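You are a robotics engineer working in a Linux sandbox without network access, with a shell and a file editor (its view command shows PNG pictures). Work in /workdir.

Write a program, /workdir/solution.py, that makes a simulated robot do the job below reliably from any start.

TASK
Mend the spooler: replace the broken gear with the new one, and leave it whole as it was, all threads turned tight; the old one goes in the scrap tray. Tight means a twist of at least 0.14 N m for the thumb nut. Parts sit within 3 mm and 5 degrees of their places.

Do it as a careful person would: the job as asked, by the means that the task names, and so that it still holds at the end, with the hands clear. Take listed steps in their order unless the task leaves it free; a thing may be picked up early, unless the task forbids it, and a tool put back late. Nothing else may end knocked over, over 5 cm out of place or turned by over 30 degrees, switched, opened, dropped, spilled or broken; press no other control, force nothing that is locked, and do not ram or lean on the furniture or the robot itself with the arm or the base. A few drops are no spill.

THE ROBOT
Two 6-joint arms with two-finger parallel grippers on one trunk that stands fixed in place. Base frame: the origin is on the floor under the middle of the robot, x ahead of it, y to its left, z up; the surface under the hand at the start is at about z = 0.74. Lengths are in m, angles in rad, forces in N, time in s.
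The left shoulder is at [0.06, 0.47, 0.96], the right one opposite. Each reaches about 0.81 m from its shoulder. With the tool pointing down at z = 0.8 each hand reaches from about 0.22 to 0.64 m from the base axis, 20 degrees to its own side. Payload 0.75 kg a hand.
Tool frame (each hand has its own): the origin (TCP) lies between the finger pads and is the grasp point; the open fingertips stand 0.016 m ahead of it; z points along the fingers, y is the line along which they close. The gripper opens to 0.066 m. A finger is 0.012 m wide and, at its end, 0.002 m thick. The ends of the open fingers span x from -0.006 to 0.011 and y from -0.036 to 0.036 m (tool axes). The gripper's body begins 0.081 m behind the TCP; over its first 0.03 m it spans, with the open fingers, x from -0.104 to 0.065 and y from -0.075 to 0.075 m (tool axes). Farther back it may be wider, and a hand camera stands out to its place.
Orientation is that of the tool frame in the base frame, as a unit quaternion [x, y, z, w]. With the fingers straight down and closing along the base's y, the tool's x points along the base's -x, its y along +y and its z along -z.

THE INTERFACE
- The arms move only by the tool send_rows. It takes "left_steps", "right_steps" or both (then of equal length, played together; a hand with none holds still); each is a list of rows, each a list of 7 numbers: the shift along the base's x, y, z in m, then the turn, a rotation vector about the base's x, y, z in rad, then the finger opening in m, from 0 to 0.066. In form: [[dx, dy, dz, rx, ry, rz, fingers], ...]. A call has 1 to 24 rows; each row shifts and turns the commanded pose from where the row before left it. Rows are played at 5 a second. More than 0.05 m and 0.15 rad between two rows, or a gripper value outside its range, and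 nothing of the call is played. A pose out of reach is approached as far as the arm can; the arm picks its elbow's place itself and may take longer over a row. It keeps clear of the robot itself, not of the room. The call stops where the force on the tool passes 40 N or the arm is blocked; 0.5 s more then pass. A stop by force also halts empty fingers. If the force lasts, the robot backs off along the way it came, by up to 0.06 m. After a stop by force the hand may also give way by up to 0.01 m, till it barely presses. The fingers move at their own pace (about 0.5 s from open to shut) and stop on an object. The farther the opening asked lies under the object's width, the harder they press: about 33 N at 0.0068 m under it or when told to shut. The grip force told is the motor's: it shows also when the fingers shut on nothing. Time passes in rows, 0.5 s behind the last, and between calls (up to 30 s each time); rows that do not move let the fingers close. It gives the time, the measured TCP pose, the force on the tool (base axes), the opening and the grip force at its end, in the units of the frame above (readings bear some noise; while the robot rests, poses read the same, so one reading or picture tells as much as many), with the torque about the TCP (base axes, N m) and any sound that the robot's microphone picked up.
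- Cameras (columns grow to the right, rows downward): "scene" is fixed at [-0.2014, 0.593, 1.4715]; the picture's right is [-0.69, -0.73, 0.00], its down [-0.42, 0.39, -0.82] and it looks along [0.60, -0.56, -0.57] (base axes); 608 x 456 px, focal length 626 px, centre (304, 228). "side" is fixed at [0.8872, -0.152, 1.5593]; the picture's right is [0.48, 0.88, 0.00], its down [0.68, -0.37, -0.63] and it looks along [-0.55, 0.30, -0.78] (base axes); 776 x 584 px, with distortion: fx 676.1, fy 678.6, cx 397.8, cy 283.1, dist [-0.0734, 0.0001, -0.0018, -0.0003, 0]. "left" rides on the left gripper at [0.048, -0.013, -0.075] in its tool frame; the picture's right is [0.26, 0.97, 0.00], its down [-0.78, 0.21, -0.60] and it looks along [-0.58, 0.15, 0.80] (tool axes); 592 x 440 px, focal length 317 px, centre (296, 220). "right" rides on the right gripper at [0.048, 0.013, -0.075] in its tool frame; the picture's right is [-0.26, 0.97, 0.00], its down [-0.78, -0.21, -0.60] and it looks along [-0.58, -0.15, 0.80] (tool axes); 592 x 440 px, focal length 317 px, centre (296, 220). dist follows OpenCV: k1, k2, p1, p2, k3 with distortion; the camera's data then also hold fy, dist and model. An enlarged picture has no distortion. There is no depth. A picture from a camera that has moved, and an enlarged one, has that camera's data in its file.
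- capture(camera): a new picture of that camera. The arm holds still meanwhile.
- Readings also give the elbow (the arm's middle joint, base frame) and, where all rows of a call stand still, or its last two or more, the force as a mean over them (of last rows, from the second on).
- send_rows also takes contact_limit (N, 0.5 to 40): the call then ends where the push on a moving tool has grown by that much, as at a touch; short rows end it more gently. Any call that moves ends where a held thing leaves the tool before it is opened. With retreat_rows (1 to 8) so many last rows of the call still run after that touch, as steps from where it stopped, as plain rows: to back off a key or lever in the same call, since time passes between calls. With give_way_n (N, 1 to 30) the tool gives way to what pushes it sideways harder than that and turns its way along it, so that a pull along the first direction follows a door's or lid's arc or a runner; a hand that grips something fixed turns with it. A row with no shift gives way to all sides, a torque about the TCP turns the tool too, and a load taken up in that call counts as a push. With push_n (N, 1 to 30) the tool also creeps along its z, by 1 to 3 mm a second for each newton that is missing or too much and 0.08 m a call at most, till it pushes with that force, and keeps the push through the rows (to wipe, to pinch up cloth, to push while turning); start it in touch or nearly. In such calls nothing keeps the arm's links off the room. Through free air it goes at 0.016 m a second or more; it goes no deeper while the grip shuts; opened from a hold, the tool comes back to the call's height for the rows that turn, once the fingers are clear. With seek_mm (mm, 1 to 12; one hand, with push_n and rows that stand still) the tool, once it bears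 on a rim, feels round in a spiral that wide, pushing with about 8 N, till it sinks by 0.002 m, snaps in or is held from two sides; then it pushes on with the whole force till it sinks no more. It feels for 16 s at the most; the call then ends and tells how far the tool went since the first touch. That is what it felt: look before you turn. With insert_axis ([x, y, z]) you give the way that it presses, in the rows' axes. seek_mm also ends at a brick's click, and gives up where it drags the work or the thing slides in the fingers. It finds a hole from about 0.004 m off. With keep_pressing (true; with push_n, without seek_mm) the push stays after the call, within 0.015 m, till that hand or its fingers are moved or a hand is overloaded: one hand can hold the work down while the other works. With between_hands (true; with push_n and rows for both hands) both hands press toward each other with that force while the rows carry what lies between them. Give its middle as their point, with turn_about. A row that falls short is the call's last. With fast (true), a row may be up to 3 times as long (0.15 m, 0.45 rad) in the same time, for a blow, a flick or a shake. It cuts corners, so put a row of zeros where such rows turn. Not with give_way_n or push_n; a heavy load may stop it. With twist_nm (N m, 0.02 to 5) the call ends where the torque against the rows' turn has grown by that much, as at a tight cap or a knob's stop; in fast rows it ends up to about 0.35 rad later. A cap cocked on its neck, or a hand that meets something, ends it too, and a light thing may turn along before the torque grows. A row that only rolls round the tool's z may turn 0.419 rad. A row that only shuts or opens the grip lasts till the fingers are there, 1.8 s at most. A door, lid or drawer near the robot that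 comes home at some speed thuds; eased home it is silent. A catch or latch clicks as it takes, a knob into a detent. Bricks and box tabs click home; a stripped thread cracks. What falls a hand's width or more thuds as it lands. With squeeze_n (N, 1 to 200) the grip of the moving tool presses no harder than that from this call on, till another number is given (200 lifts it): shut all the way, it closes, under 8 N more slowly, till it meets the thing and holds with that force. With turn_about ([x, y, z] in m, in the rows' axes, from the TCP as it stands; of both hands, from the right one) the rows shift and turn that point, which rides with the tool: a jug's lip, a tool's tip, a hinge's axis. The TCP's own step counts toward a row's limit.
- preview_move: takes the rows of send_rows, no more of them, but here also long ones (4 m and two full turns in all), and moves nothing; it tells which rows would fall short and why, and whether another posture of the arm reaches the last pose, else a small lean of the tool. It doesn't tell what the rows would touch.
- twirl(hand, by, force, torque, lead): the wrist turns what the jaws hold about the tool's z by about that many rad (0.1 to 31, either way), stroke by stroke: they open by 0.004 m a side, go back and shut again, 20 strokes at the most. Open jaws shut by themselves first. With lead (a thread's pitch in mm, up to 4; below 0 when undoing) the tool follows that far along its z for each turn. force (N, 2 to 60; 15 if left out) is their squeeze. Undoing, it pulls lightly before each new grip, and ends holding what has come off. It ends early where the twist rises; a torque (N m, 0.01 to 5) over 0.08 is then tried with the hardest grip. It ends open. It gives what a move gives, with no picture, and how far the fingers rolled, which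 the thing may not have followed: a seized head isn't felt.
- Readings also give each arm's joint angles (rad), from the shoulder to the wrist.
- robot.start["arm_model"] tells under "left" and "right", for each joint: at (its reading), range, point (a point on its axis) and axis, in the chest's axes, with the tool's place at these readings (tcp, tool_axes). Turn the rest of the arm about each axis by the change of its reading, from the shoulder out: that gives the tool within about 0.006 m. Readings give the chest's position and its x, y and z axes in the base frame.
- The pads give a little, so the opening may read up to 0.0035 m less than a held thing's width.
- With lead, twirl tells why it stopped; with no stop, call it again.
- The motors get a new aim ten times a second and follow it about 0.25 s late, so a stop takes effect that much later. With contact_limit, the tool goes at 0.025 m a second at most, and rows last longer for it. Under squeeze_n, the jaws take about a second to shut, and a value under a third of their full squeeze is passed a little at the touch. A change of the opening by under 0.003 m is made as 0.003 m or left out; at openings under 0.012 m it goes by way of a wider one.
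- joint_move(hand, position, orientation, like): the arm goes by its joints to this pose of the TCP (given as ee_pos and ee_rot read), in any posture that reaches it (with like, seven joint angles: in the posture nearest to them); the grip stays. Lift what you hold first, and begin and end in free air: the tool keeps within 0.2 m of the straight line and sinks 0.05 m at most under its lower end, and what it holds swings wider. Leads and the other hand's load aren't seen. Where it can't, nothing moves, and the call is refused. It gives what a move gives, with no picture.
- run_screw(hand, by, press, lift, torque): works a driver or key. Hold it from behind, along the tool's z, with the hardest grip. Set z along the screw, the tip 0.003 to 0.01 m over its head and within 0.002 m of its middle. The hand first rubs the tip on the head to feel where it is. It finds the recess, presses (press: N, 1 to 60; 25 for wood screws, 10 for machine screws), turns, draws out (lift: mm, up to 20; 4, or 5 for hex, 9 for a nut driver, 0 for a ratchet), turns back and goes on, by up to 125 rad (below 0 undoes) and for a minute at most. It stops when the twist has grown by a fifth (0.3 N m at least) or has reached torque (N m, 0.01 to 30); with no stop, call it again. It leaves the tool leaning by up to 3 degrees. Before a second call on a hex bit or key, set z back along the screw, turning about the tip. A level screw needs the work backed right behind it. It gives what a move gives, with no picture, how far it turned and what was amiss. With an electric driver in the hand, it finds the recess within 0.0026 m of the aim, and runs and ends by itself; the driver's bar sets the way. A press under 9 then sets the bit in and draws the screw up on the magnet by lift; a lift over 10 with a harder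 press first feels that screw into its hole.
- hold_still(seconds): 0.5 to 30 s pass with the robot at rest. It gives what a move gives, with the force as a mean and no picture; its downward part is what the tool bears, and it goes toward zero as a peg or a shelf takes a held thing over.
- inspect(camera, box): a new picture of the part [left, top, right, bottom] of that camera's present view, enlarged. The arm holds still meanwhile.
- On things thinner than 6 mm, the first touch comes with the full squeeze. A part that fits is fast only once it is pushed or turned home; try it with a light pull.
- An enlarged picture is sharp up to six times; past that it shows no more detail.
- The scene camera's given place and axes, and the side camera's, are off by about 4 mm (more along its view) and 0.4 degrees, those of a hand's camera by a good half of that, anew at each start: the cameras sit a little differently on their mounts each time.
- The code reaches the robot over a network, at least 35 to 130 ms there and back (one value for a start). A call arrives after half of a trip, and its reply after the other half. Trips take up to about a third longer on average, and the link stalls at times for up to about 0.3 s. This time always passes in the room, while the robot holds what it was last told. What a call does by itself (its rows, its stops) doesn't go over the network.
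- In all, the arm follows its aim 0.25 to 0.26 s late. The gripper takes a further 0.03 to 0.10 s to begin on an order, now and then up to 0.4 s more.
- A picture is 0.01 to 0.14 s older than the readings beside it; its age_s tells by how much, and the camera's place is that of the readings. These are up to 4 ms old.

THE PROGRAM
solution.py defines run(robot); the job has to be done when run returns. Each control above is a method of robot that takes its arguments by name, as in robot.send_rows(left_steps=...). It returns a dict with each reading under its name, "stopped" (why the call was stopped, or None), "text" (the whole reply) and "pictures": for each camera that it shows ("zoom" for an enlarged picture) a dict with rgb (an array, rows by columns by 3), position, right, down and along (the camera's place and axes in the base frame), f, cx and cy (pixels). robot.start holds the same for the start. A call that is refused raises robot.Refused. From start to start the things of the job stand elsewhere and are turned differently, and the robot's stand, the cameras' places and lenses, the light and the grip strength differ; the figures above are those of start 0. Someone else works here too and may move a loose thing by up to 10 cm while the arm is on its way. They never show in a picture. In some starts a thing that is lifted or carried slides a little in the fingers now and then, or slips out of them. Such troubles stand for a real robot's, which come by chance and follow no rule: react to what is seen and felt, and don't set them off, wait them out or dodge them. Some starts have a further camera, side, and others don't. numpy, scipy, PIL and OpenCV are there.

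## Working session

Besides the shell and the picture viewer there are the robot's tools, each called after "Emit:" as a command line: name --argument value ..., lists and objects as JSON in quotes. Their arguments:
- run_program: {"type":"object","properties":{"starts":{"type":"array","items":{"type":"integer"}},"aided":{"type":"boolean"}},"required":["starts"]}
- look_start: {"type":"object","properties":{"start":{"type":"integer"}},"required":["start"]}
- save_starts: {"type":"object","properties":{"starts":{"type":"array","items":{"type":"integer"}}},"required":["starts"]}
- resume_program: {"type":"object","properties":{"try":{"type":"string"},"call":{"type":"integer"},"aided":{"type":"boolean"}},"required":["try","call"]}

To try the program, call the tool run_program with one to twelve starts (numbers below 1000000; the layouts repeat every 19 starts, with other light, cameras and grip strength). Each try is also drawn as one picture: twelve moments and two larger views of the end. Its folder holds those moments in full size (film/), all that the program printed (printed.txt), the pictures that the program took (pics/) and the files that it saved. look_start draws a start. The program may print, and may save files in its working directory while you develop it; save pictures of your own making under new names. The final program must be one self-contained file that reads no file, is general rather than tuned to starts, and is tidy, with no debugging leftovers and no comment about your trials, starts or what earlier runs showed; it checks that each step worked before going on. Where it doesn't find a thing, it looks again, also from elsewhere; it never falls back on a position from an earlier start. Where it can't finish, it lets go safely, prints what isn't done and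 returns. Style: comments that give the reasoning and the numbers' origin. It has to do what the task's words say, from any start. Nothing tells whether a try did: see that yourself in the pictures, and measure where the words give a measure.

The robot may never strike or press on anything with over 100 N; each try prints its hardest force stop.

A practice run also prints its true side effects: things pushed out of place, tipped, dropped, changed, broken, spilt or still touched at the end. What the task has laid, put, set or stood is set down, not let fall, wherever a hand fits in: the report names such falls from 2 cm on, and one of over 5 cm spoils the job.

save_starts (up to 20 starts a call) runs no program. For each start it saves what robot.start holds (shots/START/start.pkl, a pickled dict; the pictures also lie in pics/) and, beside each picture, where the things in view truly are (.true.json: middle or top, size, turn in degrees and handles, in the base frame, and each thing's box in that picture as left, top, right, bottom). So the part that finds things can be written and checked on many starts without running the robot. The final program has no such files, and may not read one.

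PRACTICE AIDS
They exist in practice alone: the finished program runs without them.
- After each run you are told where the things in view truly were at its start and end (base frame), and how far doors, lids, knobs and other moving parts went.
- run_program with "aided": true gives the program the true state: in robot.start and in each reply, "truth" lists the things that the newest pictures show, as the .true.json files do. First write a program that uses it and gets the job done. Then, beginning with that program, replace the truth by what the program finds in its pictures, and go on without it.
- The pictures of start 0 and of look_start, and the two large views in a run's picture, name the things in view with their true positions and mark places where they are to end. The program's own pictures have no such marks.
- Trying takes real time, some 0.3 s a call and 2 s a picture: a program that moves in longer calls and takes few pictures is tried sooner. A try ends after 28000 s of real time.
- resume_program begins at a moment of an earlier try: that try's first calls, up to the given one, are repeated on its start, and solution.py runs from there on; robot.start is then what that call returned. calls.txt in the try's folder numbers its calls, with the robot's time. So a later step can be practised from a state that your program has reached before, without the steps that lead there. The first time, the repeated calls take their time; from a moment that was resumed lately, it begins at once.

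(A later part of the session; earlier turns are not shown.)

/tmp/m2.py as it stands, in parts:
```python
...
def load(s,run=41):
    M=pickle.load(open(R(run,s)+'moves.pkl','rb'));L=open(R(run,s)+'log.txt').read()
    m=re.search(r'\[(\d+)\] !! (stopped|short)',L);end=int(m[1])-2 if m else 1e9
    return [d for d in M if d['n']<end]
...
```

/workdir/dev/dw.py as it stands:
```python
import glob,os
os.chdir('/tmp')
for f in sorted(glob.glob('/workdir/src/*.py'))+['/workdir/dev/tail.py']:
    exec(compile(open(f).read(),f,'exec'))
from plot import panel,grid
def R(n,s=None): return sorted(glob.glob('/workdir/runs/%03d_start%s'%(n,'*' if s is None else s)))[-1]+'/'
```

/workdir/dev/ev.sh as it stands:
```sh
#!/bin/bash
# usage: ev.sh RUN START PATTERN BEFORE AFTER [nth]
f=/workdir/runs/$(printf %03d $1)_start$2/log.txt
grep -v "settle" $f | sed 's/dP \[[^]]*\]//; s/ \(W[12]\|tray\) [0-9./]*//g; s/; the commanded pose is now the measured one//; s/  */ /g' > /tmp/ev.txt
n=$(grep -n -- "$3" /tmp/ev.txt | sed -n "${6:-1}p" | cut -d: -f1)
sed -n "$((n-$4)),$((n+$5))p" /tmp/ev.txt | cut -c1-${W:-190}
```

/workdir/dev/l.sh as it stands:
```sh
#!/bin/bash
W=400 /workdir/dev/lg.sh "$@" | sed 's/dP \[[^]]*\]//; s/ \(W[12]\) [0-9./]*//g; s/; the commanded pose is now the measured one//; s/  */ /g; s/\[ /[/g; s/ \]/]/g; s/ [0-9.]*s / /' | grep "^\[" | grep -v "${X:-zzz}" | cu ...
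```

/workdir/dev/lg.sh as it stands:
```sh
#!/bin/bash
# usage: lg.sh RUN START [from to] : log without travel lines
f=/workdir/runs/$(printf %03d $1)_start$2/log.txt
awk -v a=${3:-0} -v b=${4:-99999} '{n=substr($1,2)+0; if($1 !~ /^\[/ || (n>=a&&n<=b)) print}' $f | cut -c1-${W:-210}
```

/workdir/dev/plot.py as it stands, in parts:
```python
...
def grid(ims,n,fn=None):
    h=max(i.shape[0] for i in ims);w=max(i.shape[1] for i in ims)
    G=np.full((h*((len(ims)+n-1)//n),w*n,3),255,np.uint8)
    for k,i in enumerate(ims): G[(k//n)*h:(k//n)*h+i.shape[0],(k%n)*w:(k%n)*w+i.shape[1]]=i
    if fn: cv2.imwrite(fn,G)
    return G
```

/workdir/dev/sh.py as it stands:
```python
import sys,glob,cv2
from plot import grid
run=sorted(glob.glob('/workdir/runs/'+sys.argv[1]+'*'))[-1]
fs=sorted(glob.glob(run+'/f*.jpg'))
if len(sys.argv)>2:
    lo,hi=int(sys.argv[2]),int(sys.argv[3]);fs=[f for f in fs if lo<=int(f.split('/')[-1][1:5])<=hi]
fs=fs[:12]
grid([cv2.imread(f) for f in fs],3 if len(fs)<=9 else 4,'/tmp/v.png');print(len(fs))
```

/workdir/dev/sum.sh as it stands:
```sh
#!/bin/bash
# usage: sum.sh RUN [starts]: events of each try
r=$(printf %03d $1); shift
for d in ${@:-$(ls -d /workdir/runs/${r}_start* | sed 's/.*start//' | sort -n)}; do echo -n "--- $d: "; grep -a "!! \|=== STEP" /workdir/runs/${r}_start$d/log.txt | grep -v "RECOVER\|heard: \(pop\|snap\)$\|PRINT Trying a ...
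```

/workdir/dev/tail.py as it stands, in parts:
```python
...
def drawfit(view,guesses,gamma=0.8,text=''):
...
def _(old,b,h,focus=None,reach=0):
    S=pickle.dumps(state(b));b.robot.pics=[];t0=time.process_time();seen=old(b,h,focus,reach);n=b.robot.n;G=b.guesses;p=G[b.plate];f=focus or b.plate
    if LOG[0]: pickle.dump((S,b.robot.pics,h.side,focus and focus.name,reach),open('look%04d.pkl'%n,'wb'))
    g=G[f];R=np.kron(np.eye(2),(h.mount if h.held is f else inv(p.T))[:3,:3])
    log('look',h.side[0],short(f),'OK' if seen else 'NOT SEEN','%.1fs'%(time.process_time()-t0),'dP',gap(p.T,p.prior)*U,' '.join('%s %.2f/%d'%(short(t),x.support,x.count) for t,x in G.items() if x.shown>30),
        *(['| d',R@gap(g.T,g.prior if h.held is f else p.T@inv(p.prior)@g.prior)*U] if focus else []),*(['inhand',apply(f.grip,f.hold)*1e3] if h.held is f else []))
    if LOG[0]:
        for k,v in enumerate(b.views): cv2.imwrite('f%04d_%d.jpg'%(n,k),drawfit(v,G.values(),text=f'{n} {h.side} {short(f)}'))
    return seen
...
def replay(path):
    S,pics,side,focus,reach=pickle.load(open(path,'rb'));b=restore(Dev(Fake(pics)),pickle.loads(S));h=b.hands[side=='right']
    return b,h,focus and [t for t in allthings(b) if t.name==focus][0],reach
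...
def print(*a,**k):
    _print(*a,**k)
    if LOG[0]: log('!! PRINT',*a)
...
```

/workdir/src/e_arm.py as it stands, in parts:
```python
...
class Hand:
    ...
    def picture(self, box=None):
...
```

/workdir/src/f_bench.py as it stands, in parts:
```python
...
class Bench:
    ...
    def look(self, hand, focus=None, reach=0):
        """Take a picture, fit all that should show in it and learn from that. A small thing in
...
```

View /workdir/start0/pics/000_scene.png

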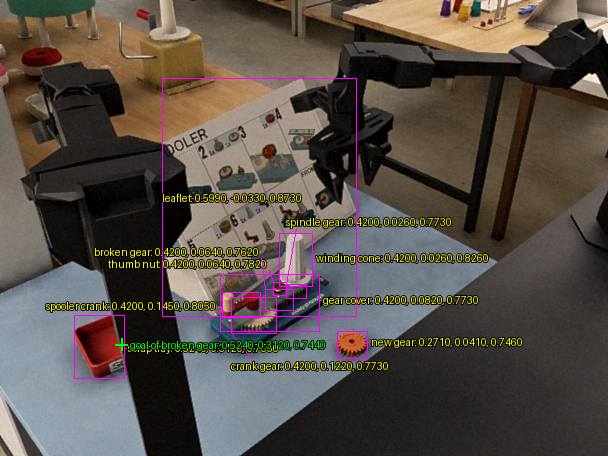

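View /tmp/v.png

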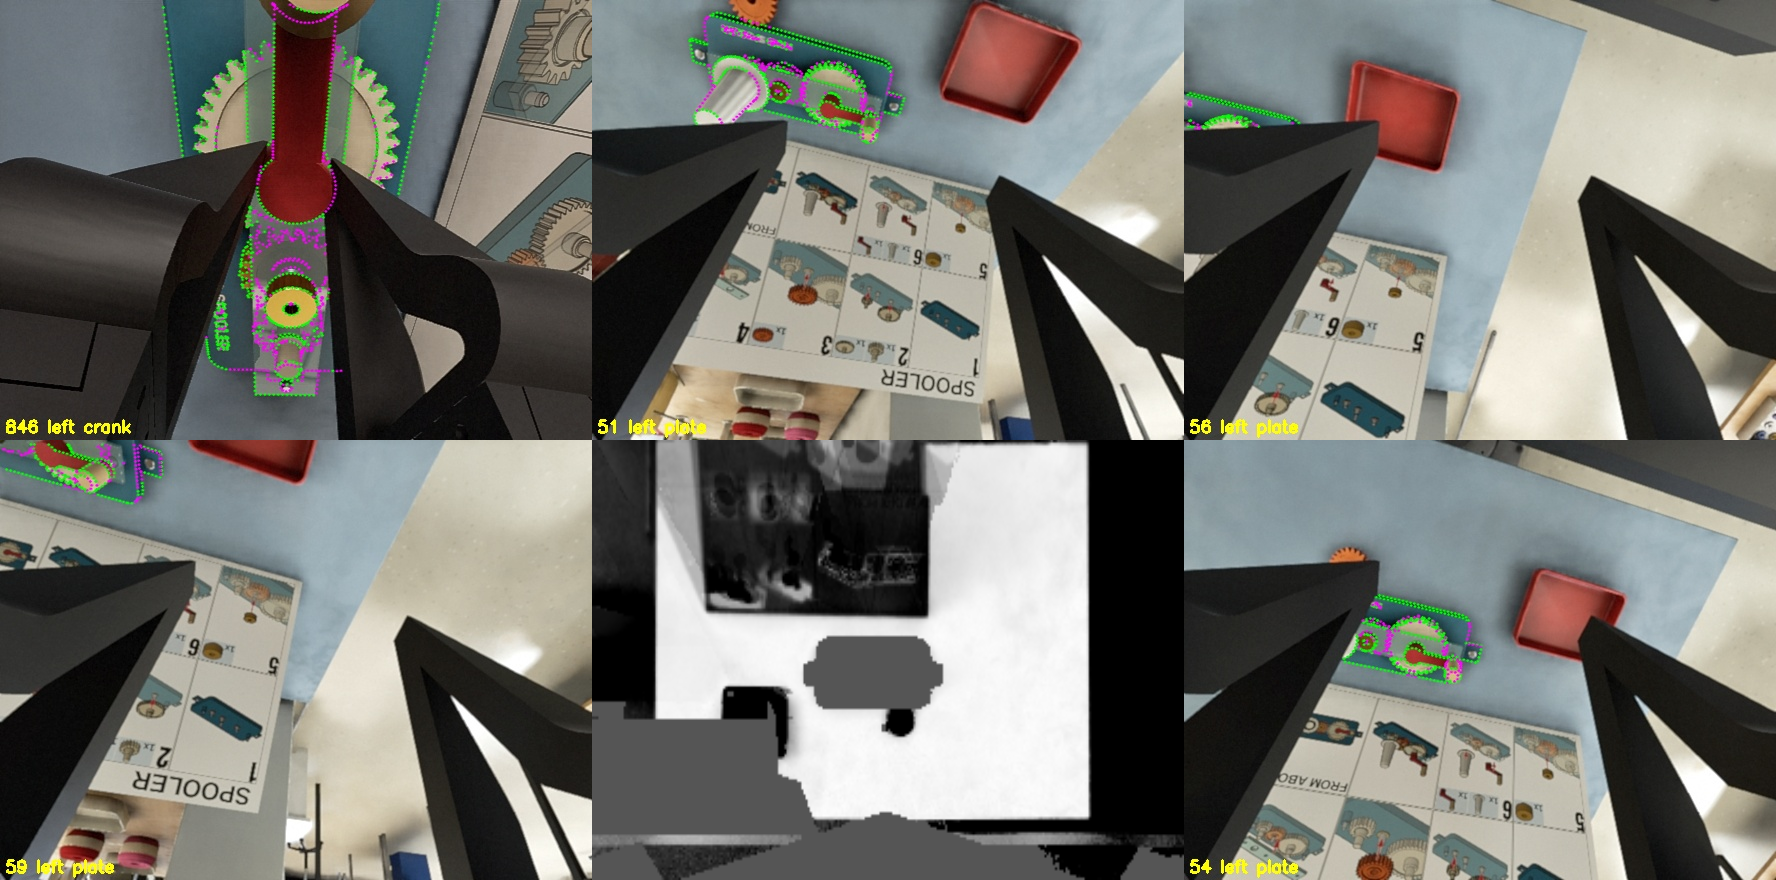

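```bash
cd /workdir && dev/sum.sh 44 7 5; grep -a "TRUTH\|STEP" runs/044_start7/log.txt | cut -c1-200; cat dev/plot.py; ls shots | tr '\n' ' '
```

```text
--- 7: [37] S0;[98] S1;[130] S2;[302] S3;[349] S4;[438] S5;[497] S6;[544] S7;[651] the fingers missed the thumb nut;[784] S8;[787] the crank is not where it was;[1014] the crank does not go on;[1233] the crank does not go on;[1328] S9;[1379] DONE;[1379] calls 1379 sim 1433 real 1175 cpu 61;

--- 5: [36] S0;[133] FAILED Unfinished('not found: the scrap tray');[133] calls 133 sim 200 real 125 cpu 19;

[37] === STEP 0 taking off the cone t 67.5
[98] === STEP 1 taking off the crank t 150.3
[130] === STEP 2 taking off the thumb nut t 184.7
[302] === STEP 3 taking off the cover t 378.0
[349] === STEP 4 putting the broken gear in the scrap tray t 444.2
[438] === STEP 5 putting on the new gear t 547.2
[497] === STEP 6 putting on the cover t 600.4
[544] === STEP 7 putting on the thumb nut t 652.0
[784] === STEP 8 putting on the crank t 910.5
[1328] === STEP 9 putting on the cone t 1371.5
import numpy as np,cv2
def panel(series,title='',W=500,H=320):
    im=np.full((H,W,3),255,np.uint8)
    xs=np.concatenate([s[0] for s in series]);ys=np.concatenate([s[1] for s in series])
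    x0,x1,y0,y1=xs.min(),xs.max(),ys.min(),ys.max()
    if x1==x0:x1+=1
    if y1==y0:y1+=1
    cols=[(200,0,0),(0,0,220),(0,150,0),(150,0,150),(0,140,200),(0,0,0)]
    f=lambda x,y:(int(45+(x-x0)/(x1-x0)*(W-55)),int(H-25-(y-y0)/(y1-y0)*(H-45)))
    for t in np.linspace(0,1,5):
        x=x0+t*(x1-x0);y=y0+t*(y1-y0)
        cv2.line(im,f(x,y0),f(x,y1),(220,220,220));cv2.line(im,f(x0,y),f(x1,y),(220,220,220))
        cv2.putText(im,f'{x:.3g}',(f(x,y0)[0]-15,H-8),0,0.4,(0,0,0));cv2.putText(im,f'{y:.3g}',(2,f(x0,y)[1]+4),0,0.4,(0,0,0))
    for s,c in zip(series,cols*5):
        P=[f(x,y) for x,y in zip(s[0],s[1])]
        if len(s)<3:
            for p,q in zip(P,P[1:]): cv2.line(im,p,q,c,1,cv2.LINE_AA)
        for p in P: cv2.circle(im,p,2,c,-1)
    cv2.putText(im,title,(50,14),0,0.5,(0,0,0))
    return im
def grid(ims,n,fn=None):
    h=max(i.shape[0] for i in ims);w=max(i.shape[1] for i in ims)
    G=np.full((h*((len(ims)+n-1)//n),w*n,3),255,np.uint8)
    for k,i in enumerate(ims): G[(k//n)*h:(k//n)*h+i.shape[0],(k%n)*w:(k%n)*w+i.shape[1]]=i
    if fn: cv2.imwrite(fn,G)
    return G
0 1 10 11 12 13 14 15 16 17 18 2 3 4 5 6 7 8 9 
```

```bash
cd /workdir && cat > /tmp/t.py <<'E'
import json,glob,numpy as np
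for s in range(19):
    T={}
    for f in glob.glob(f'/workdir/shots/{s}/pics/*.true.json')+glob.glob(f'/workdir/shots/{s}/*.true.json'):
        d=json.load(open(f))
        for t in (d if isinstance(d,list) else d.get('things',d.get('truth',[]))):
            if 'centre' in t: T[t['name']]=t
    n=np.array(T['thumb nut']['centre']) if 'thumb nut' in T else np.array(T['broken gear']['centre'])
    def r(k): return (np.round((np.array(T[k]['centre'])-n)[:2]*1e3),T[k]['yaw']) if k in T else None
    print(s,n[:2],'leaf',r('leaflet'),'tray',r('scrap tray'),'new',r('new gear'),[k for k in T if k not in('leaflet','scrap tray','new gear','thumb nut','broken gear','winding cone','spooler crank','gear cover','crank gear','spindle gear')])
E
python3 /tmp/t.py; X="settle\|travel" dev/l.sh 44 7 784 880
```

```text
0 [0.42  0.064] leaf (array([179., -97.]), -81.0) tray (array([104., 248.]), -99.0) new (array([-149.,  -23.]), -126.0) []
1 [0.47  0.064] leaf (array([170.,  19.]), -84.0) tray (array([-132.,  241.]), -51.0) new (array([-156., -136.]), -19.0) []
2 [ 0.42  -0.036] leaf (array([213., 112.]), -86.0) tray (array([-138.,  257.]), -103.0) new (array([-81.,  71.]), 98.0) []
3 [ 0.52  -0.086] leaf None tray (array([-122.,  271.]), -80.0) new (array([-127.,  -19.]), 82.0) []
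4 [ 0.42  -0.036] leaf (array([232.,  23.]), -89.0) tray (array([ 42., 261.]), -114.0) new (array([  -5., -173.]), -175.0) []
5 [0.42  0.014] leaf (array([188., 120.]), -91.0) tray (array([-81., 238.]), -91.0) new (array([-73., -38.]), -100.0) []
6 [0.37  0.064] leaf (array([157.,  64.]), -89.0) tray (array([-39., 283.]), -97.0) new (array([ -93., -155.]), 0.0) []
7 [0.42  0.014] leaf (array([168., -29.]), -90.0) tray (array([-42., 276.]), -83.0) new (array([-131.,  -15.]), -92.0) []
8 [0.37  0.064] leaf (array([219., 118.]), -92.0) tray (array([-126.,  238.]), -66.0) new (array([-145.,  -13.]), -61.0) []
9 [ 0.52  -0.086] leaf (array([180.,  34.]), -85.0) tray (array([-65., 264.]), -124.0) new (array([ -80., -210.]), -16.0) []
10 [ 0.47  -0.036] leaf (array([198.,  10.]), -90.0) tray (array([ -3., 219.]), -118.0) new (array([-111.,  -95.]), -136.0) []
11 [0.37  0.064] leaf (array([206.,   5.]), -96.0) tray (array([ 46., 313.]), -101.0) new (array([ -67., -165.]), -148.0) []
12 [ 0.37  -0.086] leaf (array([184., -34.]), -92.0) tray (array([ 19., 312.]), -74.0) new (array([-150., -241.]), 75.0) []
13 [0.47  0.064] leaf None tray (array([-96., 260.]), -65.0) new (array([ 82., -41.]), 58.0) []
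14 [0.47  0.064] leaf (array([187., -53.]), -91.0) tray (array([-108.,  201.]), -83.0) new (array([-119.,    2.]), 50.0) []
15 [0.47  0.114] leaf (array([201., 135.]), -93.0) tray (array([-53., 311.]), -102.0) new (array([-166., -139.]), -24.0) []
16 [0.37  0.014] leaf (array([233.,  14.]), -87.0) tray (array([-138.,  179.]), -109.0) new (array([ 23., 164.]), 102.0) []
17 [0.37  0.114] leaf (array([190.,  65.]), -102.0) tray (array([-66., 302.]), -93.0) new (array([ -65., -104.]), -148.0) []
18 [0.47  0.064] leaf None tray (array([ 35., 214.]), -110.0) new (array([  54., -194.]), -133.0) []
[784] look l nut OK plate 0.53/284 new 0.35/310 cover 0.59/180 nut 0.35/180 | d [-0.2 -0. 0.3 -0. -0.2 -0.]
[784] === STEP 8 putting on the crank t 910.5
[784] plan crank left [279 100 765] hd -116 lean 13 s0.399 c25 -> [422 71 799] hd -99 lean 6 s0.554 c16 0.0s
[787] look l crank OK plate 0.53/198 new 0.33/97 cover 0.60/102 nut 0.66/69 crank 0.70/109 | d [16.5 -1.3 0.1 0.2 0.1 19.1]
[787] !! PRINT Trying again: the crank is not where it was
[787] !! RECOVER
[790] plan crank left [295 99 765] hd -97 lean 13 s0.400 c38 -> [422 71 799] hd -99 lean 6 s0.554 c16 0.0s
[793] look l crank OK plate 0.47/155 new 0.21/10 cover 0.61/92 crank 0.62/160 | d [-0. -0.3 0.1 0.2 0.2 0.9]
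[796] look l crank OK plate 0.35/60 cover 0.64/28 crank 0.68/165 | d [0.3 0.5 0.1 0.4 0.2 -0.3]
[802] advance left -0.5 xy [0.8 0.3] z/F 17.2/0 14.2/1 9.6/1 6.4/0 4.0/0 1.8/1 -0.5/1
[804] grip w 20.8 force 32.8 {'squeeze_n': 200}
[806] look l crank OK plate 0.34/55 cover 0.63/26 crank 0.55/198 | d [-0.8 -0.3 -1.8 -0.3 -1.5 -1.6] inhand [3.1 -0.4 7.9]
[806] plan crank left [422 70 797] hd -101 lean 8 s0.559 c16 0.0s
[810] look l crank OK plate 0.50/164 new 0.32/89 cover 0.68/179 nut 0.67/104 crank 0.47/173 | d [-0.2 -0.2 0.2 0.1 -0.3 -0.6] inhand [2.9 -0.2 8.1]
[814] look l crank OK plate 0.48/177 new 0.30/90 cover 0.62/158 nut 0.63/100 crank 0.47/170 | d [-0. -0.2 0. 0.1 -0.1 -0.1] inhand [2.9 -0.2 8.2]
[827] advance left 4.2 xy [-0.8 0.2] z/F 15.6/-1 15.2/-1 14.4/8 11.8/1 10.6/1 8.4/0 6.6/0 4.6/6 4.4/8 4.2/12
[835] advance left 4.8 xy [-0.9 0.4] z/F 5.2/-2 5.1/1 5.0/1 4.8/5
[844] advance left 4.4 xy [-0.6 0.3] z/F 7.0/-1 7.3/-2 4.9/-1 4.8/2 4.7/4 4.4/8
[846] look l crank OK plate 0.54/211 new 0.24/75 cover 0.64/148 nut 0.68/112 crank 0.47/173 | d [0.1 -0.2 -0.1 0.1 0.2 -0.1] inhand [3. -0.2 8.1]
[850] look l crank OK plate 0.52/195 new 0.24/74 cover 0.66/153 nut 0.66/107 crank 0.48/174 | d [-0.1 -0.2 0.1 0.1 -0.1 -0.] inhand [2.9 -0.2 8.1]
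[857] advance left 4.5 xy [-0.7 0.3] z/F 7.8/0 6.0/2 4.7/4 4.6/6 4.5/6 4.5/8
[867] advance left 4.6 xy [-1. 0.5] z/F 5.6/-4 6.8/-0 6.6/0 5.1/3 4.7/7 4.6/8
[876] advance left 4.3 xy [-0.1 -0.1] z/F 6.6/-1 4.2/8 4.6/5 4.7/9 4.3/13
[878] look l crank OK plate 0.52/194 new 0.24/74 cover 0.64/144 nut 0.67/109 crank 0.48/173 | d [0.1 -0.3 -0.1 0.2 -0. 0.] inhand [3. -0.2 8.1]
```

```bash
cd /workdir && ls runs/044_start7/f0{796,806,810,846}* ; dev/py dev/sh.py 044_start7 793 814; grep -a "crank" runs/044_start7/log.txt | grep -a "look" | sed 's/dP \[[^]]*\]//; s/ \(W[12]\|tray\|new\|nut\|cover\|old\|cone\) [0-9./]*//g; s/  */ /g' | awk 'NR<8 || NR>22' | cut -c1-150
```

```text
runs/044_start7/f0796_0.jpg
runs/044_start7/f0806_0.jpg
runs/044_start7/f0810_0.jpg
runs/044_start7/f0846_0.jpg
5
[22] look l plate OK 0.6s plate 0.52/282 crank 0.68/213
[24] look l plate OK 0.4s plate 0.56/435 crank 0.69/187
[27] look l plate OK 0.3s plate 0.49/200 crank 0.76/73
[32] look r plate OK 0.5s plate 0.48/296 crank 0.73/158
[35] look r plate OK 0.4s plate 0.44/211 crank 0.56/106
[37] look r plate OK 0.5s plate 0.58/442 crank 0.70/178
[40] look r plate OK 0.2s plate 0.48/269 crank 0.73/157
[223] look lOK 0.3s plate 0.65/488 crank 0.69/53 | d [ 0.1 0. -0. 0.1 0.2 -0.2]
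[243] look lOK 0.3s plate 0.65/463 crank 0.72/61 | d [ 0.1 0. -0.1 0.2 0.2 0. ]
[264] look lOK 0.3s plate 0.63/469 crank 0.68/56 | d [ 0. 0.1 0. 0. 0.1 -0. ]
[289] look lOK 0.4s crank 0.04/11 | d [ 0.1 0. 0.2 -0.2 0.5 0.1] inhand [-0. 0. 11.5]
[313] look l crank OK 0.7s plate 0.51/261 crank 0.50/142 | d [-0.9 -1.1 -0. -0. 0.3 2.2]
[395] look l plate OK 0.1s plate 0.65/61 crank 0.48/106
[401] look l plate OK 0.3s plate 0.37/147 crank 0.51/69
[404] look lOK 0.5s crank 0.41/73 | d [-1.9 -4. -0. 0.1 -0. 1.6]
[441] look lOK 0.6s plate 0.57/381 crank 0.69/76 | d [-0.9 -1.1 0.1 -0.2 -0.1 0.6]
[444] look lOK 0.2s plate 0.54/326 crank 0.39/14 | d [-0.2 0.1 0. -0.1 -0. 0. ]
[459] look lOK 0.2s plate 0.56/284 crank 0.28/9 | d [-0.8 -0. -0. 0. -0.3 -0.4] inhand [ 1.7 0. 12.8]
[547] look lOK 0.4s plate 0.40/150 crank 0.42/25 | d [-0.9 -0.3 -0. -0.1 -0. -0.3]
[550] look lOK 0.1s plate 0.42/152 crank 0.50/57 | d [ 0.2 -0.2 0.1 0.1 0. 1.2]
[787] look l crank OK 0.6s plate 0.53/198 crank 0.70/109 | d [16.5 -1.3 0.1 0.2 0.1 19.1]
[793] look l crank OK 0.6s plate 0.47/155 crank 0.62/160 | d [-0. -0.3 0.1 0.2 0.2 0.9]
[796] look l crank OK 0.3s plate 0.35/60 crank 0.68/165 | d [ 0.3 0.5 0.1 0.4 0.2 -0.3]
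[806] look l crank OK 0.3s plate 0.34/55 crank 0.55/198 | d [-0.8 -0.3 -1.8 -0.3 -1.5 -1.6] inhand [ 3.1 -0.4 7.9]
[810] look l crank OK 0.2s plate 0.50/164 crank 0.47/173 | d [-0.2 -0.2 0.2 0.1 -0.3 -0.6] inhand [ 2.9 -0.2 8.1]
[814] look l crank OK 0.2s plate 0.48/177 crank 0.47/170 | d [-0. -0.2 0. 0.1 -0.1 -0.1] inhand [ 2.9 -0.2 8.2]
[846] look l crank OK 0.2s plate 0.54/211 crank 0.47/173 | d [ 0.1 -0.2 -0.1 0.1 0.2 -0.1] inhand [ 3. -0.2 8.1]
[850] look l crank OK 0.2s plate 0.52/195 crank 0.48/174 | d [-0.1 -0.2 0.1 0.1 -0.1 -0. ] inhand [ 2.9 -0.2 8.1]
[878] look l crank OK 0.2s plate 0.52/194 crank 0.48/173 | d [ 0.1 -0.3 -0.1 0.2 -0. 0. ] inhand [ 3. -0.2 8.1]
[885] look l crank OK 0.2s plate 0.53/198 crank 0.48/174 | d [-0.1 -0.2 0. 0. -0.1 -0. ] inhand [ 2.9 -0.2 8.1]
[916] look l crank OK 0.2s plate 0.50/191 crank 0.48/175 | d [ 0.2 -0.3 -0.1 0.1 0.2 0.1] inhand [ 3.1 -0.3 7.9]
[920] look l crank OK 0.2s plate 0.50/179 crank 0.48/173 | d [-0.1 -0.2 0.1 -0.1 -0.2 -0.1] inhand [ 3. -0.2 8. ]
[948] look l crank OK 0.2s plate 0.51/193 crank 0.48/174 | d [ 0. -0.3 -0.1 0.1 -0. 0. ] inhand [ 3. -0.3 8. ]
[952] look l crank OK 0.2s plate 0.51/190 crank 0.49/175 | d [-0.2 -0.2 0.1 -0.1 -0.2 -0.1] inhand [ 2.9 -0.2 8.1]
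[983] look l crank OK 0.2s plate 0.55/210 crank 0.49/178 | d [-0.1 -0.2 0. 0. -0.1 -0. ] inhand [ 2.9 -0.2 8.1]
[986] look l crank OK 0.2s plate 0.52/196 crank 0.49/176 | d [ 0. -0.2 -0. 0. 0. 0. ] inhand [ 2.9 -0.2 8.1]
[1020] look l crank OK 0.2s plate 0.48/177 crank 0.48/175 | d [ 0.1 -0.3 -0.1 -0.1 0. 0.1] inhand [ 3. -0.3 8. ]
[1027] look l crank OK 0.2s plate 0.52/208 crank 0.49/176 | d [-0.1 -0.2 0. -0. -0.1 -0.2] inhand [ 2.9 -0.2 8.1]
[1059] look l crank OK 0.2s plate 0.53/200 crank 0.50/177 | d [ 0.2 -0.4 -0.1 0. 0.1 0.1] inhand [ 3.1 -0.3 7.9]
[1063] look l crank OK 0.2s plate 0.51/190 crank 0.49/172 | d [-0.2 -0.3 0.1 -0.1 -0.2 -0.1] inhand [ 2.9 -0.3 8.1]
[1096] look l crank OK 0.2s plate 0.53/203 crank 0.48/171 | d [-0. -0.3 0. 0.1 -0.1 -0.2] inhand [ 2.9 -0.3 8.1]
[1101] look l crank OK 0.2s plate 0.51/192 crank 0.48/169 | d [ 0. -0.3 -0.1 -0. 0. -0. ] inhand [ 3. -0.3 8. ]
[1128] look l crank OK 0.2s plate 0.50/190 crank 0.47/165 | d [ 0. -0.3 -0.1 0. -0. -0.1] inhand [ 3. -0.3 7.9]
[1133] look l crank OK 0.2s plate 0.53/207 crank 0.48/168 | d [ 0.1 -0.3 -0. -0. 0.1 0. ] inhand [ 3.1 -0.3 7.9]
[1165] look l crank OK 0.2s plate 0.53/199 crank 0.47/166 | d [ 0. -0.3 -0. -0. -0.1 -0.1] inhand [ 3.1 -0.3 7.8]
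[1169] look l crank OK 0.2s plate 0.54/205 crank 0.47/165 | d [-0.1 -0.3 0. 0.2 -0.2 -0.2] inhand [ 3. -0.2 7.9]
[1200] look l crank OK 0.2s plate 0.56/216 crank 0.48/167 | d [ 0.1 -0.3 -0.1 0.2 -0. -0.3] inhand [ 3.1 -0.2 7.8]
[1203] look l crank OK 0.2s plate 0.54/211 crank 0.48/167 | d [ 0. -0.3 -0. 0.2 -0. -0.1] inhand [ 3.1 -0.2 7.7]
[1239] look l crank OK 0.2s plate 0.51/185 crank 0.48/169 | d [-0.3 -0.2 0.3 -0.2 -0.4 0.2] inhand [ 2.9 -0.2 8. ]
[1246] look l crank OK 0.2s plate 0.50/189 crank 0.48/163 | d [ 0.1 -0.3 -0.1 -0.1 0.2 0. ] inhand [ 3. -0.3 7.9]
[1278] look l crank OK 0.2s plate 0.52/203 crank 0.49/168 | d [ 0.2 -0.4 -0.1 -0.2 0.2 0.2] inhand [ 3.2 -0.4 7.8]
[1281] look l crank OK 0.2s plate 0.53/203 crank 0.48/166 | d [-0.1 -0.3 0.1 -0. -0.1 -0.1] inhand [ 3.1 -0.3 7.9]
[1308] look l crank OK 0.2s plate 0.54/207 crank 0.56/182 | d [ 0.5 -0.1 0.9 -0.1 3.7 0.1] inhand [ 2.8 -0.2 8.7]
[1315] look l crank OK 0.2s plate 0.49/168 crank 0.66/231 | d [-0.3 -0. 0.7 -0.2 1. -0.4] inhand [ 2.2 -0.1 9.4]
[1328] look l crank OK 0.2s plate 0.56/299 crank 0.57/185 | d [ 0.4 1.1 1. 2. -0.8 -0.3]
```

```bash
cd /workdir && cat > /tmp/t.py <<'E'
from dw import *
ims=[]
for n in (796,806,810,1315):
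    b,h,f,reach=replay(R(44,7)+'look%04d.pkl'%n)
    b.look(h,f,reach)
    v=b.views[0]
    im=drawfit(v,[b.guesses[b.crank]],text=str(n))
    ims.append(cv2.resize(im[0:250,190:410],None,fx=2.2,fy=2.2,interpolation=cv2.INTER_CUBIC))
for n in (796,806,810,1315):
    b,h,f,reach=replay(R(44,7)+'look%04d.pkl'%n)
    im=drawfit(h.picture(),[],text=str(n))
    ims.append(cv2.resize(im[0:250,190:410],None,fx=2.2,fy=2.2,interpolation=cv2.INTER_CUBIC))
grid(ims,4,'/tmp/v.png')
E
dev/py /tmp/t.py
```

```text
[0] look l crank OK 0.3s dP [-0.3 -0.1 -0.2  0.   0.  -0.1] plate 0.35/60 cover 0.64/28 crank 0.68/165 W1 0.67/119 | d [ 0.3  0.5  0.1  0.4  0.2 -0.3]
[0] look l crank OK 0.3s dP [-0.   0.  -0.2 -0.   0.  -0. ] plate 0.34/55 cover 0.63/26 W1 0.62/122 crank 0.55/198 | d [-0.8 -0.3 -1.8 -0.3 -1.5 -1.6] inhand [ 3.1 -0.4  7.9]
[0] look l crank OK 0.2s dP [-0.3  0.1  0.1 -0.1  0.   0. ] plate 0.50/164 new 0.32/89 cover 0.68/179 nut 0.67/104 W1 0.71/277 W2 0.27/88 crank 0.47/173 | d [-0.2 -0.2  0.2  0.1 -0.3 -0.6] inhand [ 2.9 -0.2  8.1]
[0] look l crank OK 0.2s dP [-0.  -0.1 -0.1  0.  -0.  -0. ] plate 0.49/168 new 0.35/66 cover 0.66/168 nut 0.64/97 W1 0.72/305 W2 0.27/84 crank 0.66/231 | d [-0.3 -0.   0.7 -0.2  1.  -0.4] inhand [ 2.2 -0.1  9.4]
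```

View /tmp/v.png

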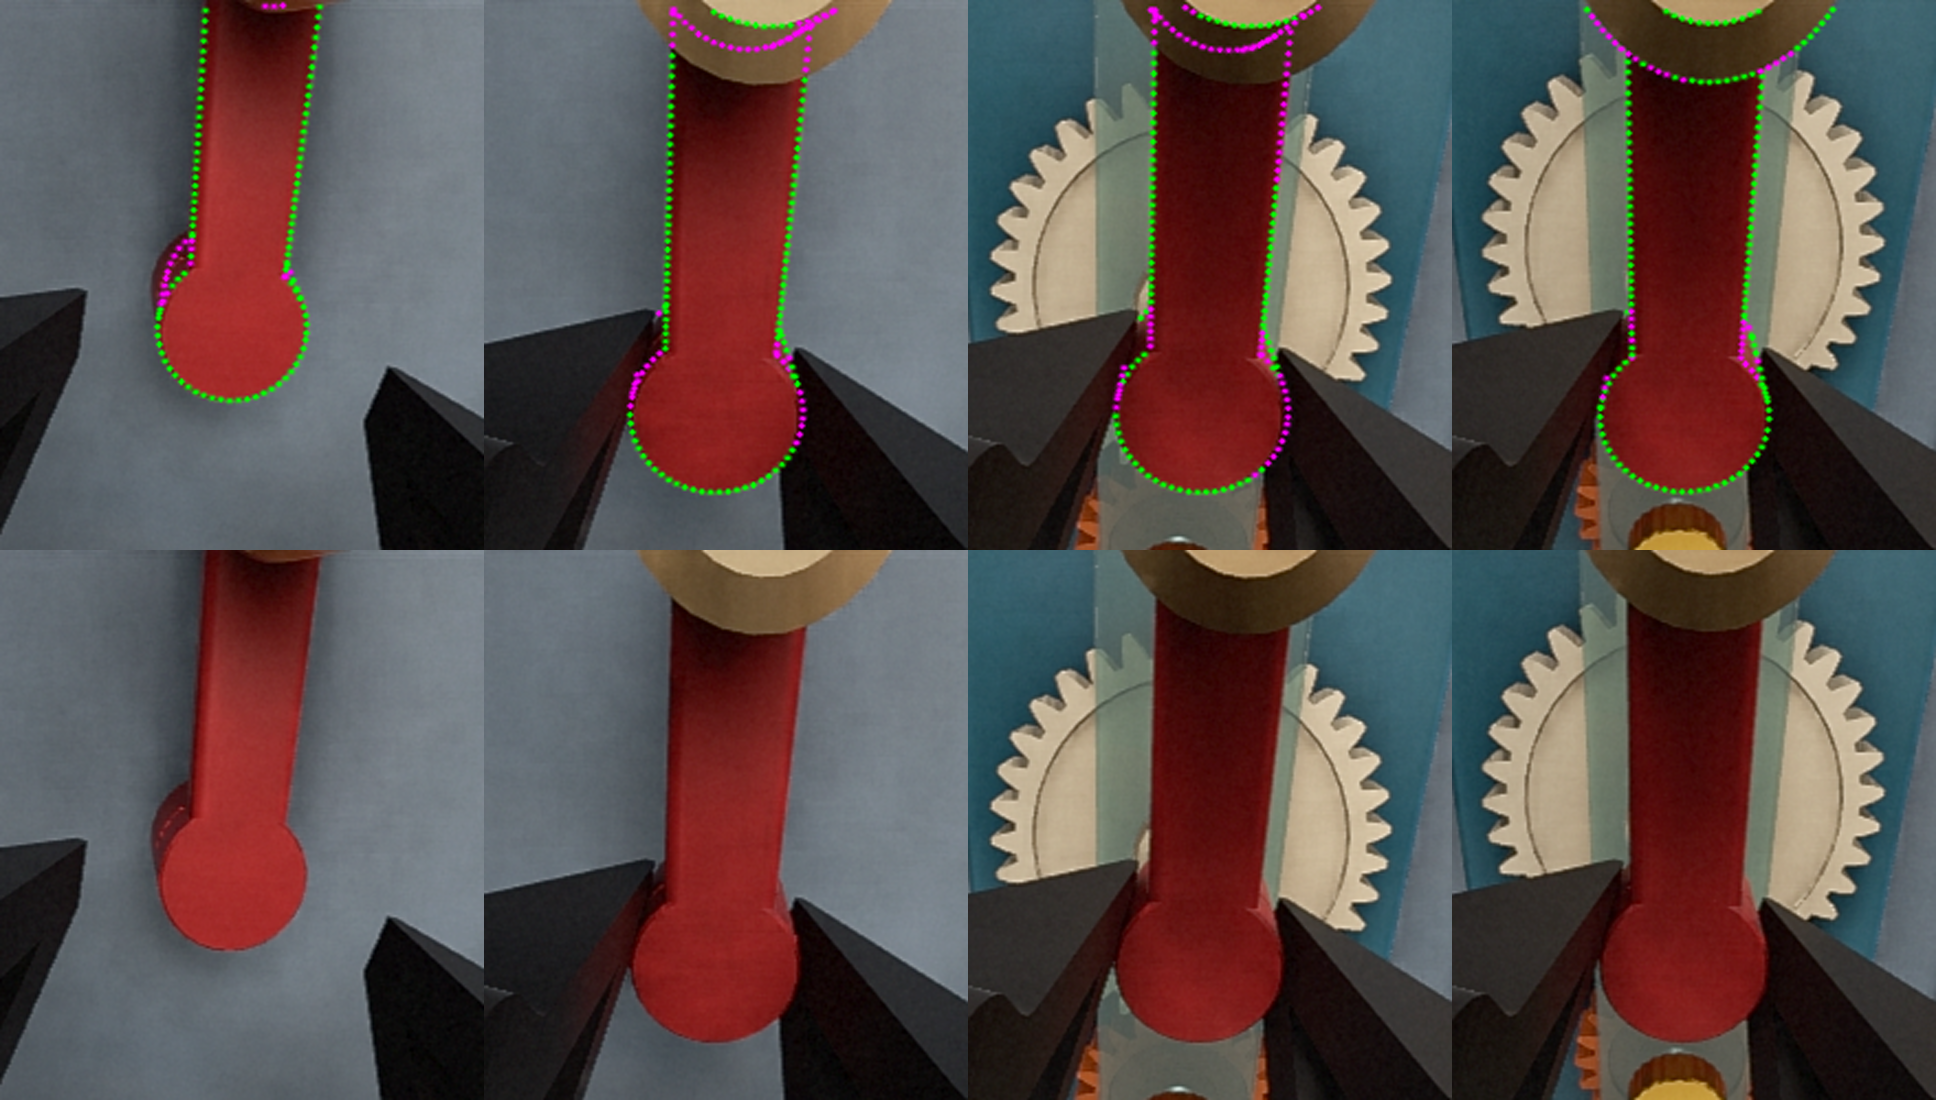

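```bash
cd /workdir && dev/l.sh 44 7 1300 1330; grep -a -h "sits" runs/04[1-9]_*/log.txt | sed 's/  */ /g' | sort -k3,3 | cut -c1-130
```

```text
[1303] !! heard: snap
[1306] advance left 3.6 xy [0. -0.2] z/F 9.1/-1 8.3/1 5.0/5 4.9/9 3.7/12 3.7/16 3.6/18
[1308] look l crank OK plate 0.54/207 new 0.24/75 cover 0.59/135 nut 0.67/112 crank 0.56/182 | d [0.5 -0.1 0.9 -0.1 3.7 0.1] inhand [2.8 -0.2 8.7]
[1313] !! heard: pop
[1314] settle 6 [0.8 4.4 -16.9 1.2 0.7 -0.]
[1315] look l crank OK plate 0.49/168 new 0.35/66 cover 0.66/168 nut 0.64/97 crank 0.66/231 | d [-0.3 -0. 0.7 -0.2 1. -0.4] inhand [2.2 -0.1 9.4]
[1318] settle 3 [0.9 -0.4 1.2 -0.3 -0.1 0.]
[1323] advance left 2.8 xy [-0.2 0.3] z/F 6.4/-1 6.0/1 3.0/4 3.0/6 2.8/9
[1323] press F 5.8 -> snapped True
[1328] look l crank OK plate 0.56/299 new 0.37/143 cover 0.64/201 nut 0.66/101 crank 0.57/185 | d [0.4 1.1 1. 2. -0.8 -0.3]
[1328] sits crank True [0.4 1.1 1. 2. -0.8 -0.3] [0.42, 0.097, 0.805] y-90.0 t6
[1328] === STEP 9 putting on the cone t 1371.5
[1328] plan cone left [566 352 829] hd -44 lean 12 s0.489 c77 -> [424 -22 867] hd -44 lean 12 s0.581 c87 0.0s
[1330] travel l [556 362 898] hd -44 lean 12 calls 2 miss [-1.4 -3. -0.9 -0.1 -0.1 -0.2]
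[1066] sits cone True [ 0.3 0.2 -0.4 -0.3 0.2 -0.2] [0.37, -0.124, 0.826] y-89.0 t0
[1377] sits cone True [-0. 0.4 -0.2 0.6 0.3 -0.9] [0.42, -0.024, 0.826] y-91.0 t0
[1405] sits cone True [-0.2 0.4 0.7 0. -0.1 -0.6] [0.47, 0.076, 0.826] y-91.0 t0
[767] sits cone True [ 0.1 0.3 -0.8 -0.4 0. 0.3] [0.42, -0.074, 0.826] y-90.0 t0
[778] sits cone True [-0.2 0.2 0.3 -0.3 0.1 0.4] [0.37, 0.076, 0.826] y-88.0 t0
[788] sits cone True [ 0.1 0. 0.1 -0.1 0.1 0. ] [0.42, 0.026, 0.826] y-90.0 t0
[808] sits cone True [ 0.2 0.2 0. 0.1 -0.1 0.3] [0.37, -0.024, 0.826] y-90.0 t0
[823] sits cone True [-0.3 -0.2 -0.1 -0.4 -0.1 -0.5] [0.42, -0.074, 0.826] y-91.0 t0
[838] sits cone True [-0.3 0.5 0.9 0.1 0.1 -0.1] [0.47, 0.026, 0.826] y-91.0 t0
[460] sits cover True [-0. 0.3 -0.8 -0.6 0.1 -0.3] [0.37, 0.032, 0.773] y-90.0 t0
[460] sits cover True [-0.5 0.6 -0.3 -0.3 0.3 -0.1] [0.47, 0.082, 0.773] y-90.0 t0
[466] sits cover True [-0.3 -0.1 -0.7 0.3 -0.1 0. ] [0.37, -0.068, 0.773] y-90.0 t0
[472] sits cover True [ 0.2 -0.1 -1.1 -0.3 0.1 0.1] [0.37, 0.132, 0.773] y-90.0 t0
[481] sits cover True [-0.1 0.5 -0.4 -0.3 0.3 -0.3] [0.42, 0.082, 0.773] y-90.0 t0
[482] sits cover True [ 0.1 -0.2 -0.9 0.3 -0.1 0.2] [0.42, -0.018, 0.773] y-90.0 t0
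[486] sits cover True [-0.4 1. -0.4 -0.5 0.2 -0.1] [0.47, 0.082, 0.773] y-90.0 t0
[491] sits cover True [ 0.4 -0.3 -1.2 0.5 -0.3 0.1] [0.47, 0.082, 0.773] y-90.0 t0
[504] sits cover False [-0.3 -0.7 -1.4 0.1 3. 0.1] [0.37, 0.082, 0.773] y-90.0 t0
[507] sits cover True [-0.4 0.7 -0.6 -0.5 0.2 -0.1] [0.37, 0.032, 0.773] y-90.0 t0
[539] sits cover True [ 0.3 0.4 -0.2 0.2 -0.4 -0. ] [0.42, -0.018, 0.773] y-90.0 t0
[544] sits cover True [-0.5 -0.1 -1. -0.2 -0.1 -0.1] [0.42, 0.032, 0.773] y-90.0 t0
[548] sits cover True [-0.3 0.5 -0.6 -0.5 0. -0.1] [0.47, 0.132, 0.773] y-90.0 t0
[548] sits cover True [-0.4 0.2 -1. -0.4 -0.4 -0. ] [0.47, 0.082, 0.773] y-90.0 t0
[549] sits cover True [-0.3 0. -0.7 -0.1 -0.4 -0. ] [0.37, 0.082, 0.773] y-90.0 t0
[1023] sits crank True [-0.5 -0.4 0.4 -0.8 -0.1 0.1] [0.37, -0.005, 0.805] y-90.0 t0
[1328] sits crank True [ 0.4 1.1 1. 2. -0.8 -0.3] [0.42, 0.097, 0.805] y-90.0 t6
[1345] sits crank True [ 0.2 -0.1 0.2 0.1 0.1 -0.3] [0.47, 0.195, 0.805] y-90.0 t0
[716] sits crank True [-0. -0.3 0.3 -0.5 -0.2 -0.2] [0.42, 0.045, 0.805] y-90.0 t0
[727] sits crank True [ 0.2 -0.1 0. 0.1 0.1 -0.4] [0.421, 0.145, 0.805] y-91.0 t0
[732] sits crank True [ 0.2 -0.1 -0.1 0. -0.1 0.2] [0.37, 0.195, 0.805] y-90.0 t0
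[756] sits crank True [-0.2 -0.1 -0.2 -0.1 -0. -0.3] [0.37, 0.095, 0.805] y-90.0 t0
[774] sits crank True [-0.2 0. 0.3 -0.2 -1.1 0.7] [0.42, 0.045, 0.805] y-89.0 t0
[794] sits crank True [ 0.1 0.6 1. 0.7 -0.3 -0.4] [0.47, 0.145, 0.805] y-90.0 t0
[419] sits new True [ 0. -0. 0.4 -0.2 -0.1 -0. ] [0.37, 0.014, 0.762] y98.0 t0
[419] sits new True [ 0.2 0.1 0.3 0.3 -0.4 -0. ] [0.47, 0.064, 0.762] y-131.0 t0
[430] sits new True [ 0.2 0.3 0.2 0.3 -0.1 0.3] [0.37, -0.086, 0.762] y164.0 t0
[431] sits new True [ 0.2 -0.2 0.4 -0.3 -0.3 -1.5] [0.37, 0.114, 0.762] y-132.0 t0
[434] sits new True [-0.1 -0.2 0.1 -0. -0. -7.1] [0.42, -0.036, 0.762] y157.0 t0
[436] sits new True [ 0.3 -0.1 0.3 -0.2 -0.2 -0.3] [0.42, 0.064, 0.762] y-148.0 t0
[439] sits new True [ 0.2 -0.2 0.1 -0.3 -0.1 0.2] [0.47, 0.064, 0.762] y-49.0 t0
[442] sits new True [ 0.2 0.1 0.4 -0.2 -0.1 -0.1] [0.47, 0.064, 0.762] y-16.0 t0
[459] sits new True [ 0.2 0. 0.2 -0.3 -0.1 -0. ] [0.37, 0.064, 0.762] y-16.0 t0
[470] sits new True [-0.2 -0. 0.4 -0.2 0. 0.4] [0.37, 0.014, 0.762] y99.0 t0
[485] sits new True [ 0.1 -0.1 0.5 0. -0.5 0. ] [0.42, -0.036, 0.762] y-147.0 t0
[496] sits new True [-0.2 -0.1 0.3 -0.2 -0.1 0.2] [0.47, 0.114, 0.762] y-65.0 t0
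[497] sits new True [ 0.2 -0.2 0.2 -0.2 -0.2 0.1] [0.42, 0.014, 0.762] y-131.0 t0
[509] sits new True [ 0.1 -0. 0.2 -0.2 0. 0.8] [0.47, 0.064, 0.762] y-48.0 t0
[1295] sits nut True [ 0. -0. -0.4 -0.5 0. 0.7] [0.47, 0.114, 0.782] y123.0 t0
[628] sits nut False [-0.5 0.5 -0.9 0.4 2.9 1. ] [0.37, -0.086, 0.782] y-45.0 t0
[666] sits nut True [-0.3 -0. 0.3 0.3 -0.3 -0.3] [0.42, 0.064, 0.782] y-166.0 t0
[671] sits nut True [-0.3 0.3 -0.5 0.4 1.9 0. ] [0.42, -0.036, 0.782] y161.0 t0
[713] sits nut True [-0.2 0.1 0.1 0. -0.4 0.2] [0.42, -0.036, 0.782] y176.0 t0
[965] sits nut True [-0.4 0.4 -0.9 0.1 2.3 -0.2] [0.37, -0.086, 0.782] y-16.0 t0
```

```bash
cd /workdir && dev/sum.sh 44 13; dev/ev.sh 44 13 "stopped" 22 12; python3 - <<'E'
import pickle,numpy as np
s=pickle.load(open('/workdir/shots/8/start.pkl','rb'));print(np.round(s['arm_model']['left']['range'],2).tolist())
E
```

```text
--- 13: [38] S0;[108] S1;[141] S2;[303] S3;[341] S4;[380] S5;[442] S6;[491] S7;[560] (left hand): the force on the tool passed its limit at 42 N ;[753] S8;[794] S9;[840] DONE;[840] calls 840 sim 921 real 684 cpu 45;

[493] travel l [341 192 827] hd -59 lean 0 calls 2 miss [-2.2 1.7 -5.1 0.3 0.8 -0.3]
[494] look l nut OK 0.4s plate 0.50/278 new 0.28/84 cover 0.46/112 nut 0.59/78 | d [ 0.2 2.1 -0. -0.1 -0.1 0.2]
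[497] look l nut OK 0.2s plate 0.45/223 new 0.23/77 cover 0.48/75 nut 0.49/264 | d [ 0.1 -0.5 0.1 0.2 0. -1.5]
[504] advance left -0.6 xy [ 1.4 -0.9] z/F 19.8/-0 16.6/1 14.2/0 11.1/1 8.4/1 6.0/1 2.3/0 -0.6/1
[507] grip w 19.2 force 32.1 {'squeeze_n': 200}
[510] look l nut OK 0.4s plate 0.39/159 new 0.21/67 cover 0.55/46 nut 0.45/243 | d [-0.6 0. -0.2 0.2 -0.5 0.1] inhand [ 0.7 0.1 10.3]
[510] plan nut left [469 67 793] hd -74 lean 0 s0.575 c15 0.0s
[514] travel l [469 67 812] hd 107 lean 0 calls 4 miss [-0.2 1.3 1.3 -0. -0.1 0.1]
[516] look l nut OK 0.3s plate 0.68/455 new 0.37/228 cover 0.62/143 nut 0.58/311 | d [-0. 0. -0.3 0.1 0.1 0.4] inhand [ 0.7 0. 10.1]
[524] look l nut OK 0.3s plate 0.65/445 new 0.32/211 cover 0.67/159 nut 0.57/311 | d [ 0. 0. -0. 0. 0.1 0.3] inhand [ 0.7 0. 10. ]
[532] advance left 6.3 xy [ 0.8 -1.1] z/F 13.3/0 9.3/1 6.7/3 6.5/12 6.3/17
[534] press F -0.4 -> -0.2/4 snapped False
[535] roll 1.30 twist -0.03 lag 0.009 w 19.5 drift [ 1.2 -0.5 -0.2] F [-3.4 3.2 8.3]
[536] roll 1.30 twist -0.01 lag 0.017 w 19.2 drift [-0.1 -1.2 -0.3] F [ 1.3 -0.7 8.2]
[537] roll 1.30 twist -0.05 lag 0.014 w 19.5 drift [-1. -0.4 -0.5] F [-0.3 0. 10.4]
[538] roll 1.30 twist -0.03 lag 0.015 w 19.5 drift [-0.9 1.4 -0.4] F [-4.5 5.3 7. ]
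[545] roll -5.17 twist 0.00 lag -0.000 w 36.3 drift [ 0.6 -1.2 0. ] F [-1.2 1. 1. ]
[547] look l nut OK 0.3s plate 0.63/378 new 0.32/259 cover 0.64/227 nut 0.55/314 | d [-0. 0.1 0.4 -0. -0.1 0.1]
[552] advance left -1.4 xy [ 1.2 -0.6] z/F 6.9/1 0.8/-1 3.1/-1 2.6/-1 2.1/0 -1.4/1
[556] grip w 20.1 force 31.3 {'squeeze_n': 200}
[558] press F 0.0 -> -0.1/4 snapped False
[559] roll 1.30 twist -0.26 lag 0.036 w 13.8 drift [-10.1 -2.8 -0.9] F [-17. 14.3 10.8]
[560] !! stopped: stopped in row 4 (left hand): the force on the tool passed its limit at 42 N (the readings are from after the stop)
[560] !! PRINT Trying again: the left arm stopped: stopped in row 4 (left hand): the force on the tool passed its limit at 42 N (the readings are from after the stop)
[560] !! RECOVER
[564] plan nut left [468 68 798] hd -44 lean 0 s0.574 c13 -> [468 68 793] hd -59 lean 0 s0.574 c14 0.0s
[566] travel l [468 68 868] hd 107 lean 0 calls 2 miss [-0.3 0.1 -5.4 0.3 0.5 0.2]
[567] look l nut OK 0.2s plate 0.58/360 new 0.37/149 cover 0.57/147 nut 0.60/77 crank 0.59/43 | d [-0. 0.1 -0.6 0. -0. -0. ]
[571] look l nut OK 0.3s plate 0.63/451 new 0.37/320 cover 0.61/212 nut 0.50/269 | d [-0. 0. 0.7 0. -0.1 0. ]
[576] advance left 0.4 xy [ 0.6 -0.3] z/F 20.1/1 13.2/1 10.0/1 6.7/1 2.8/1 0.4/0
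[578] grip w 20.7 force 31.6 {'squeeze_n': 200}
[580] press F 0.6 -> -0.1/8 snapped False
[581] roll 1.30 twist -0.03 lag 0.009 w 20.7 drift [ 0.8 -0.4 -0. ] F [ 2.7 -1.9 -0.6]
[582] roll 1.30 twist -0.00 lag 0.004 w 20.7 drift [-0.1 -1.3 -0.3] F [ 4.8 -5. 0.3]
[583] roll 1.30 twist -0.00 lag 0.005 w 20.7 drift [-1. -0.2 -0.1] F [ 0.9 -1.4 0.9]
[[-3.05, 3.05], [-1.82, 1.22], [0.0, 0.0], [0.03, 3.11], [-3.05, 3.05], [-1.83, 2.2], [-3.05, 3.05]]
```

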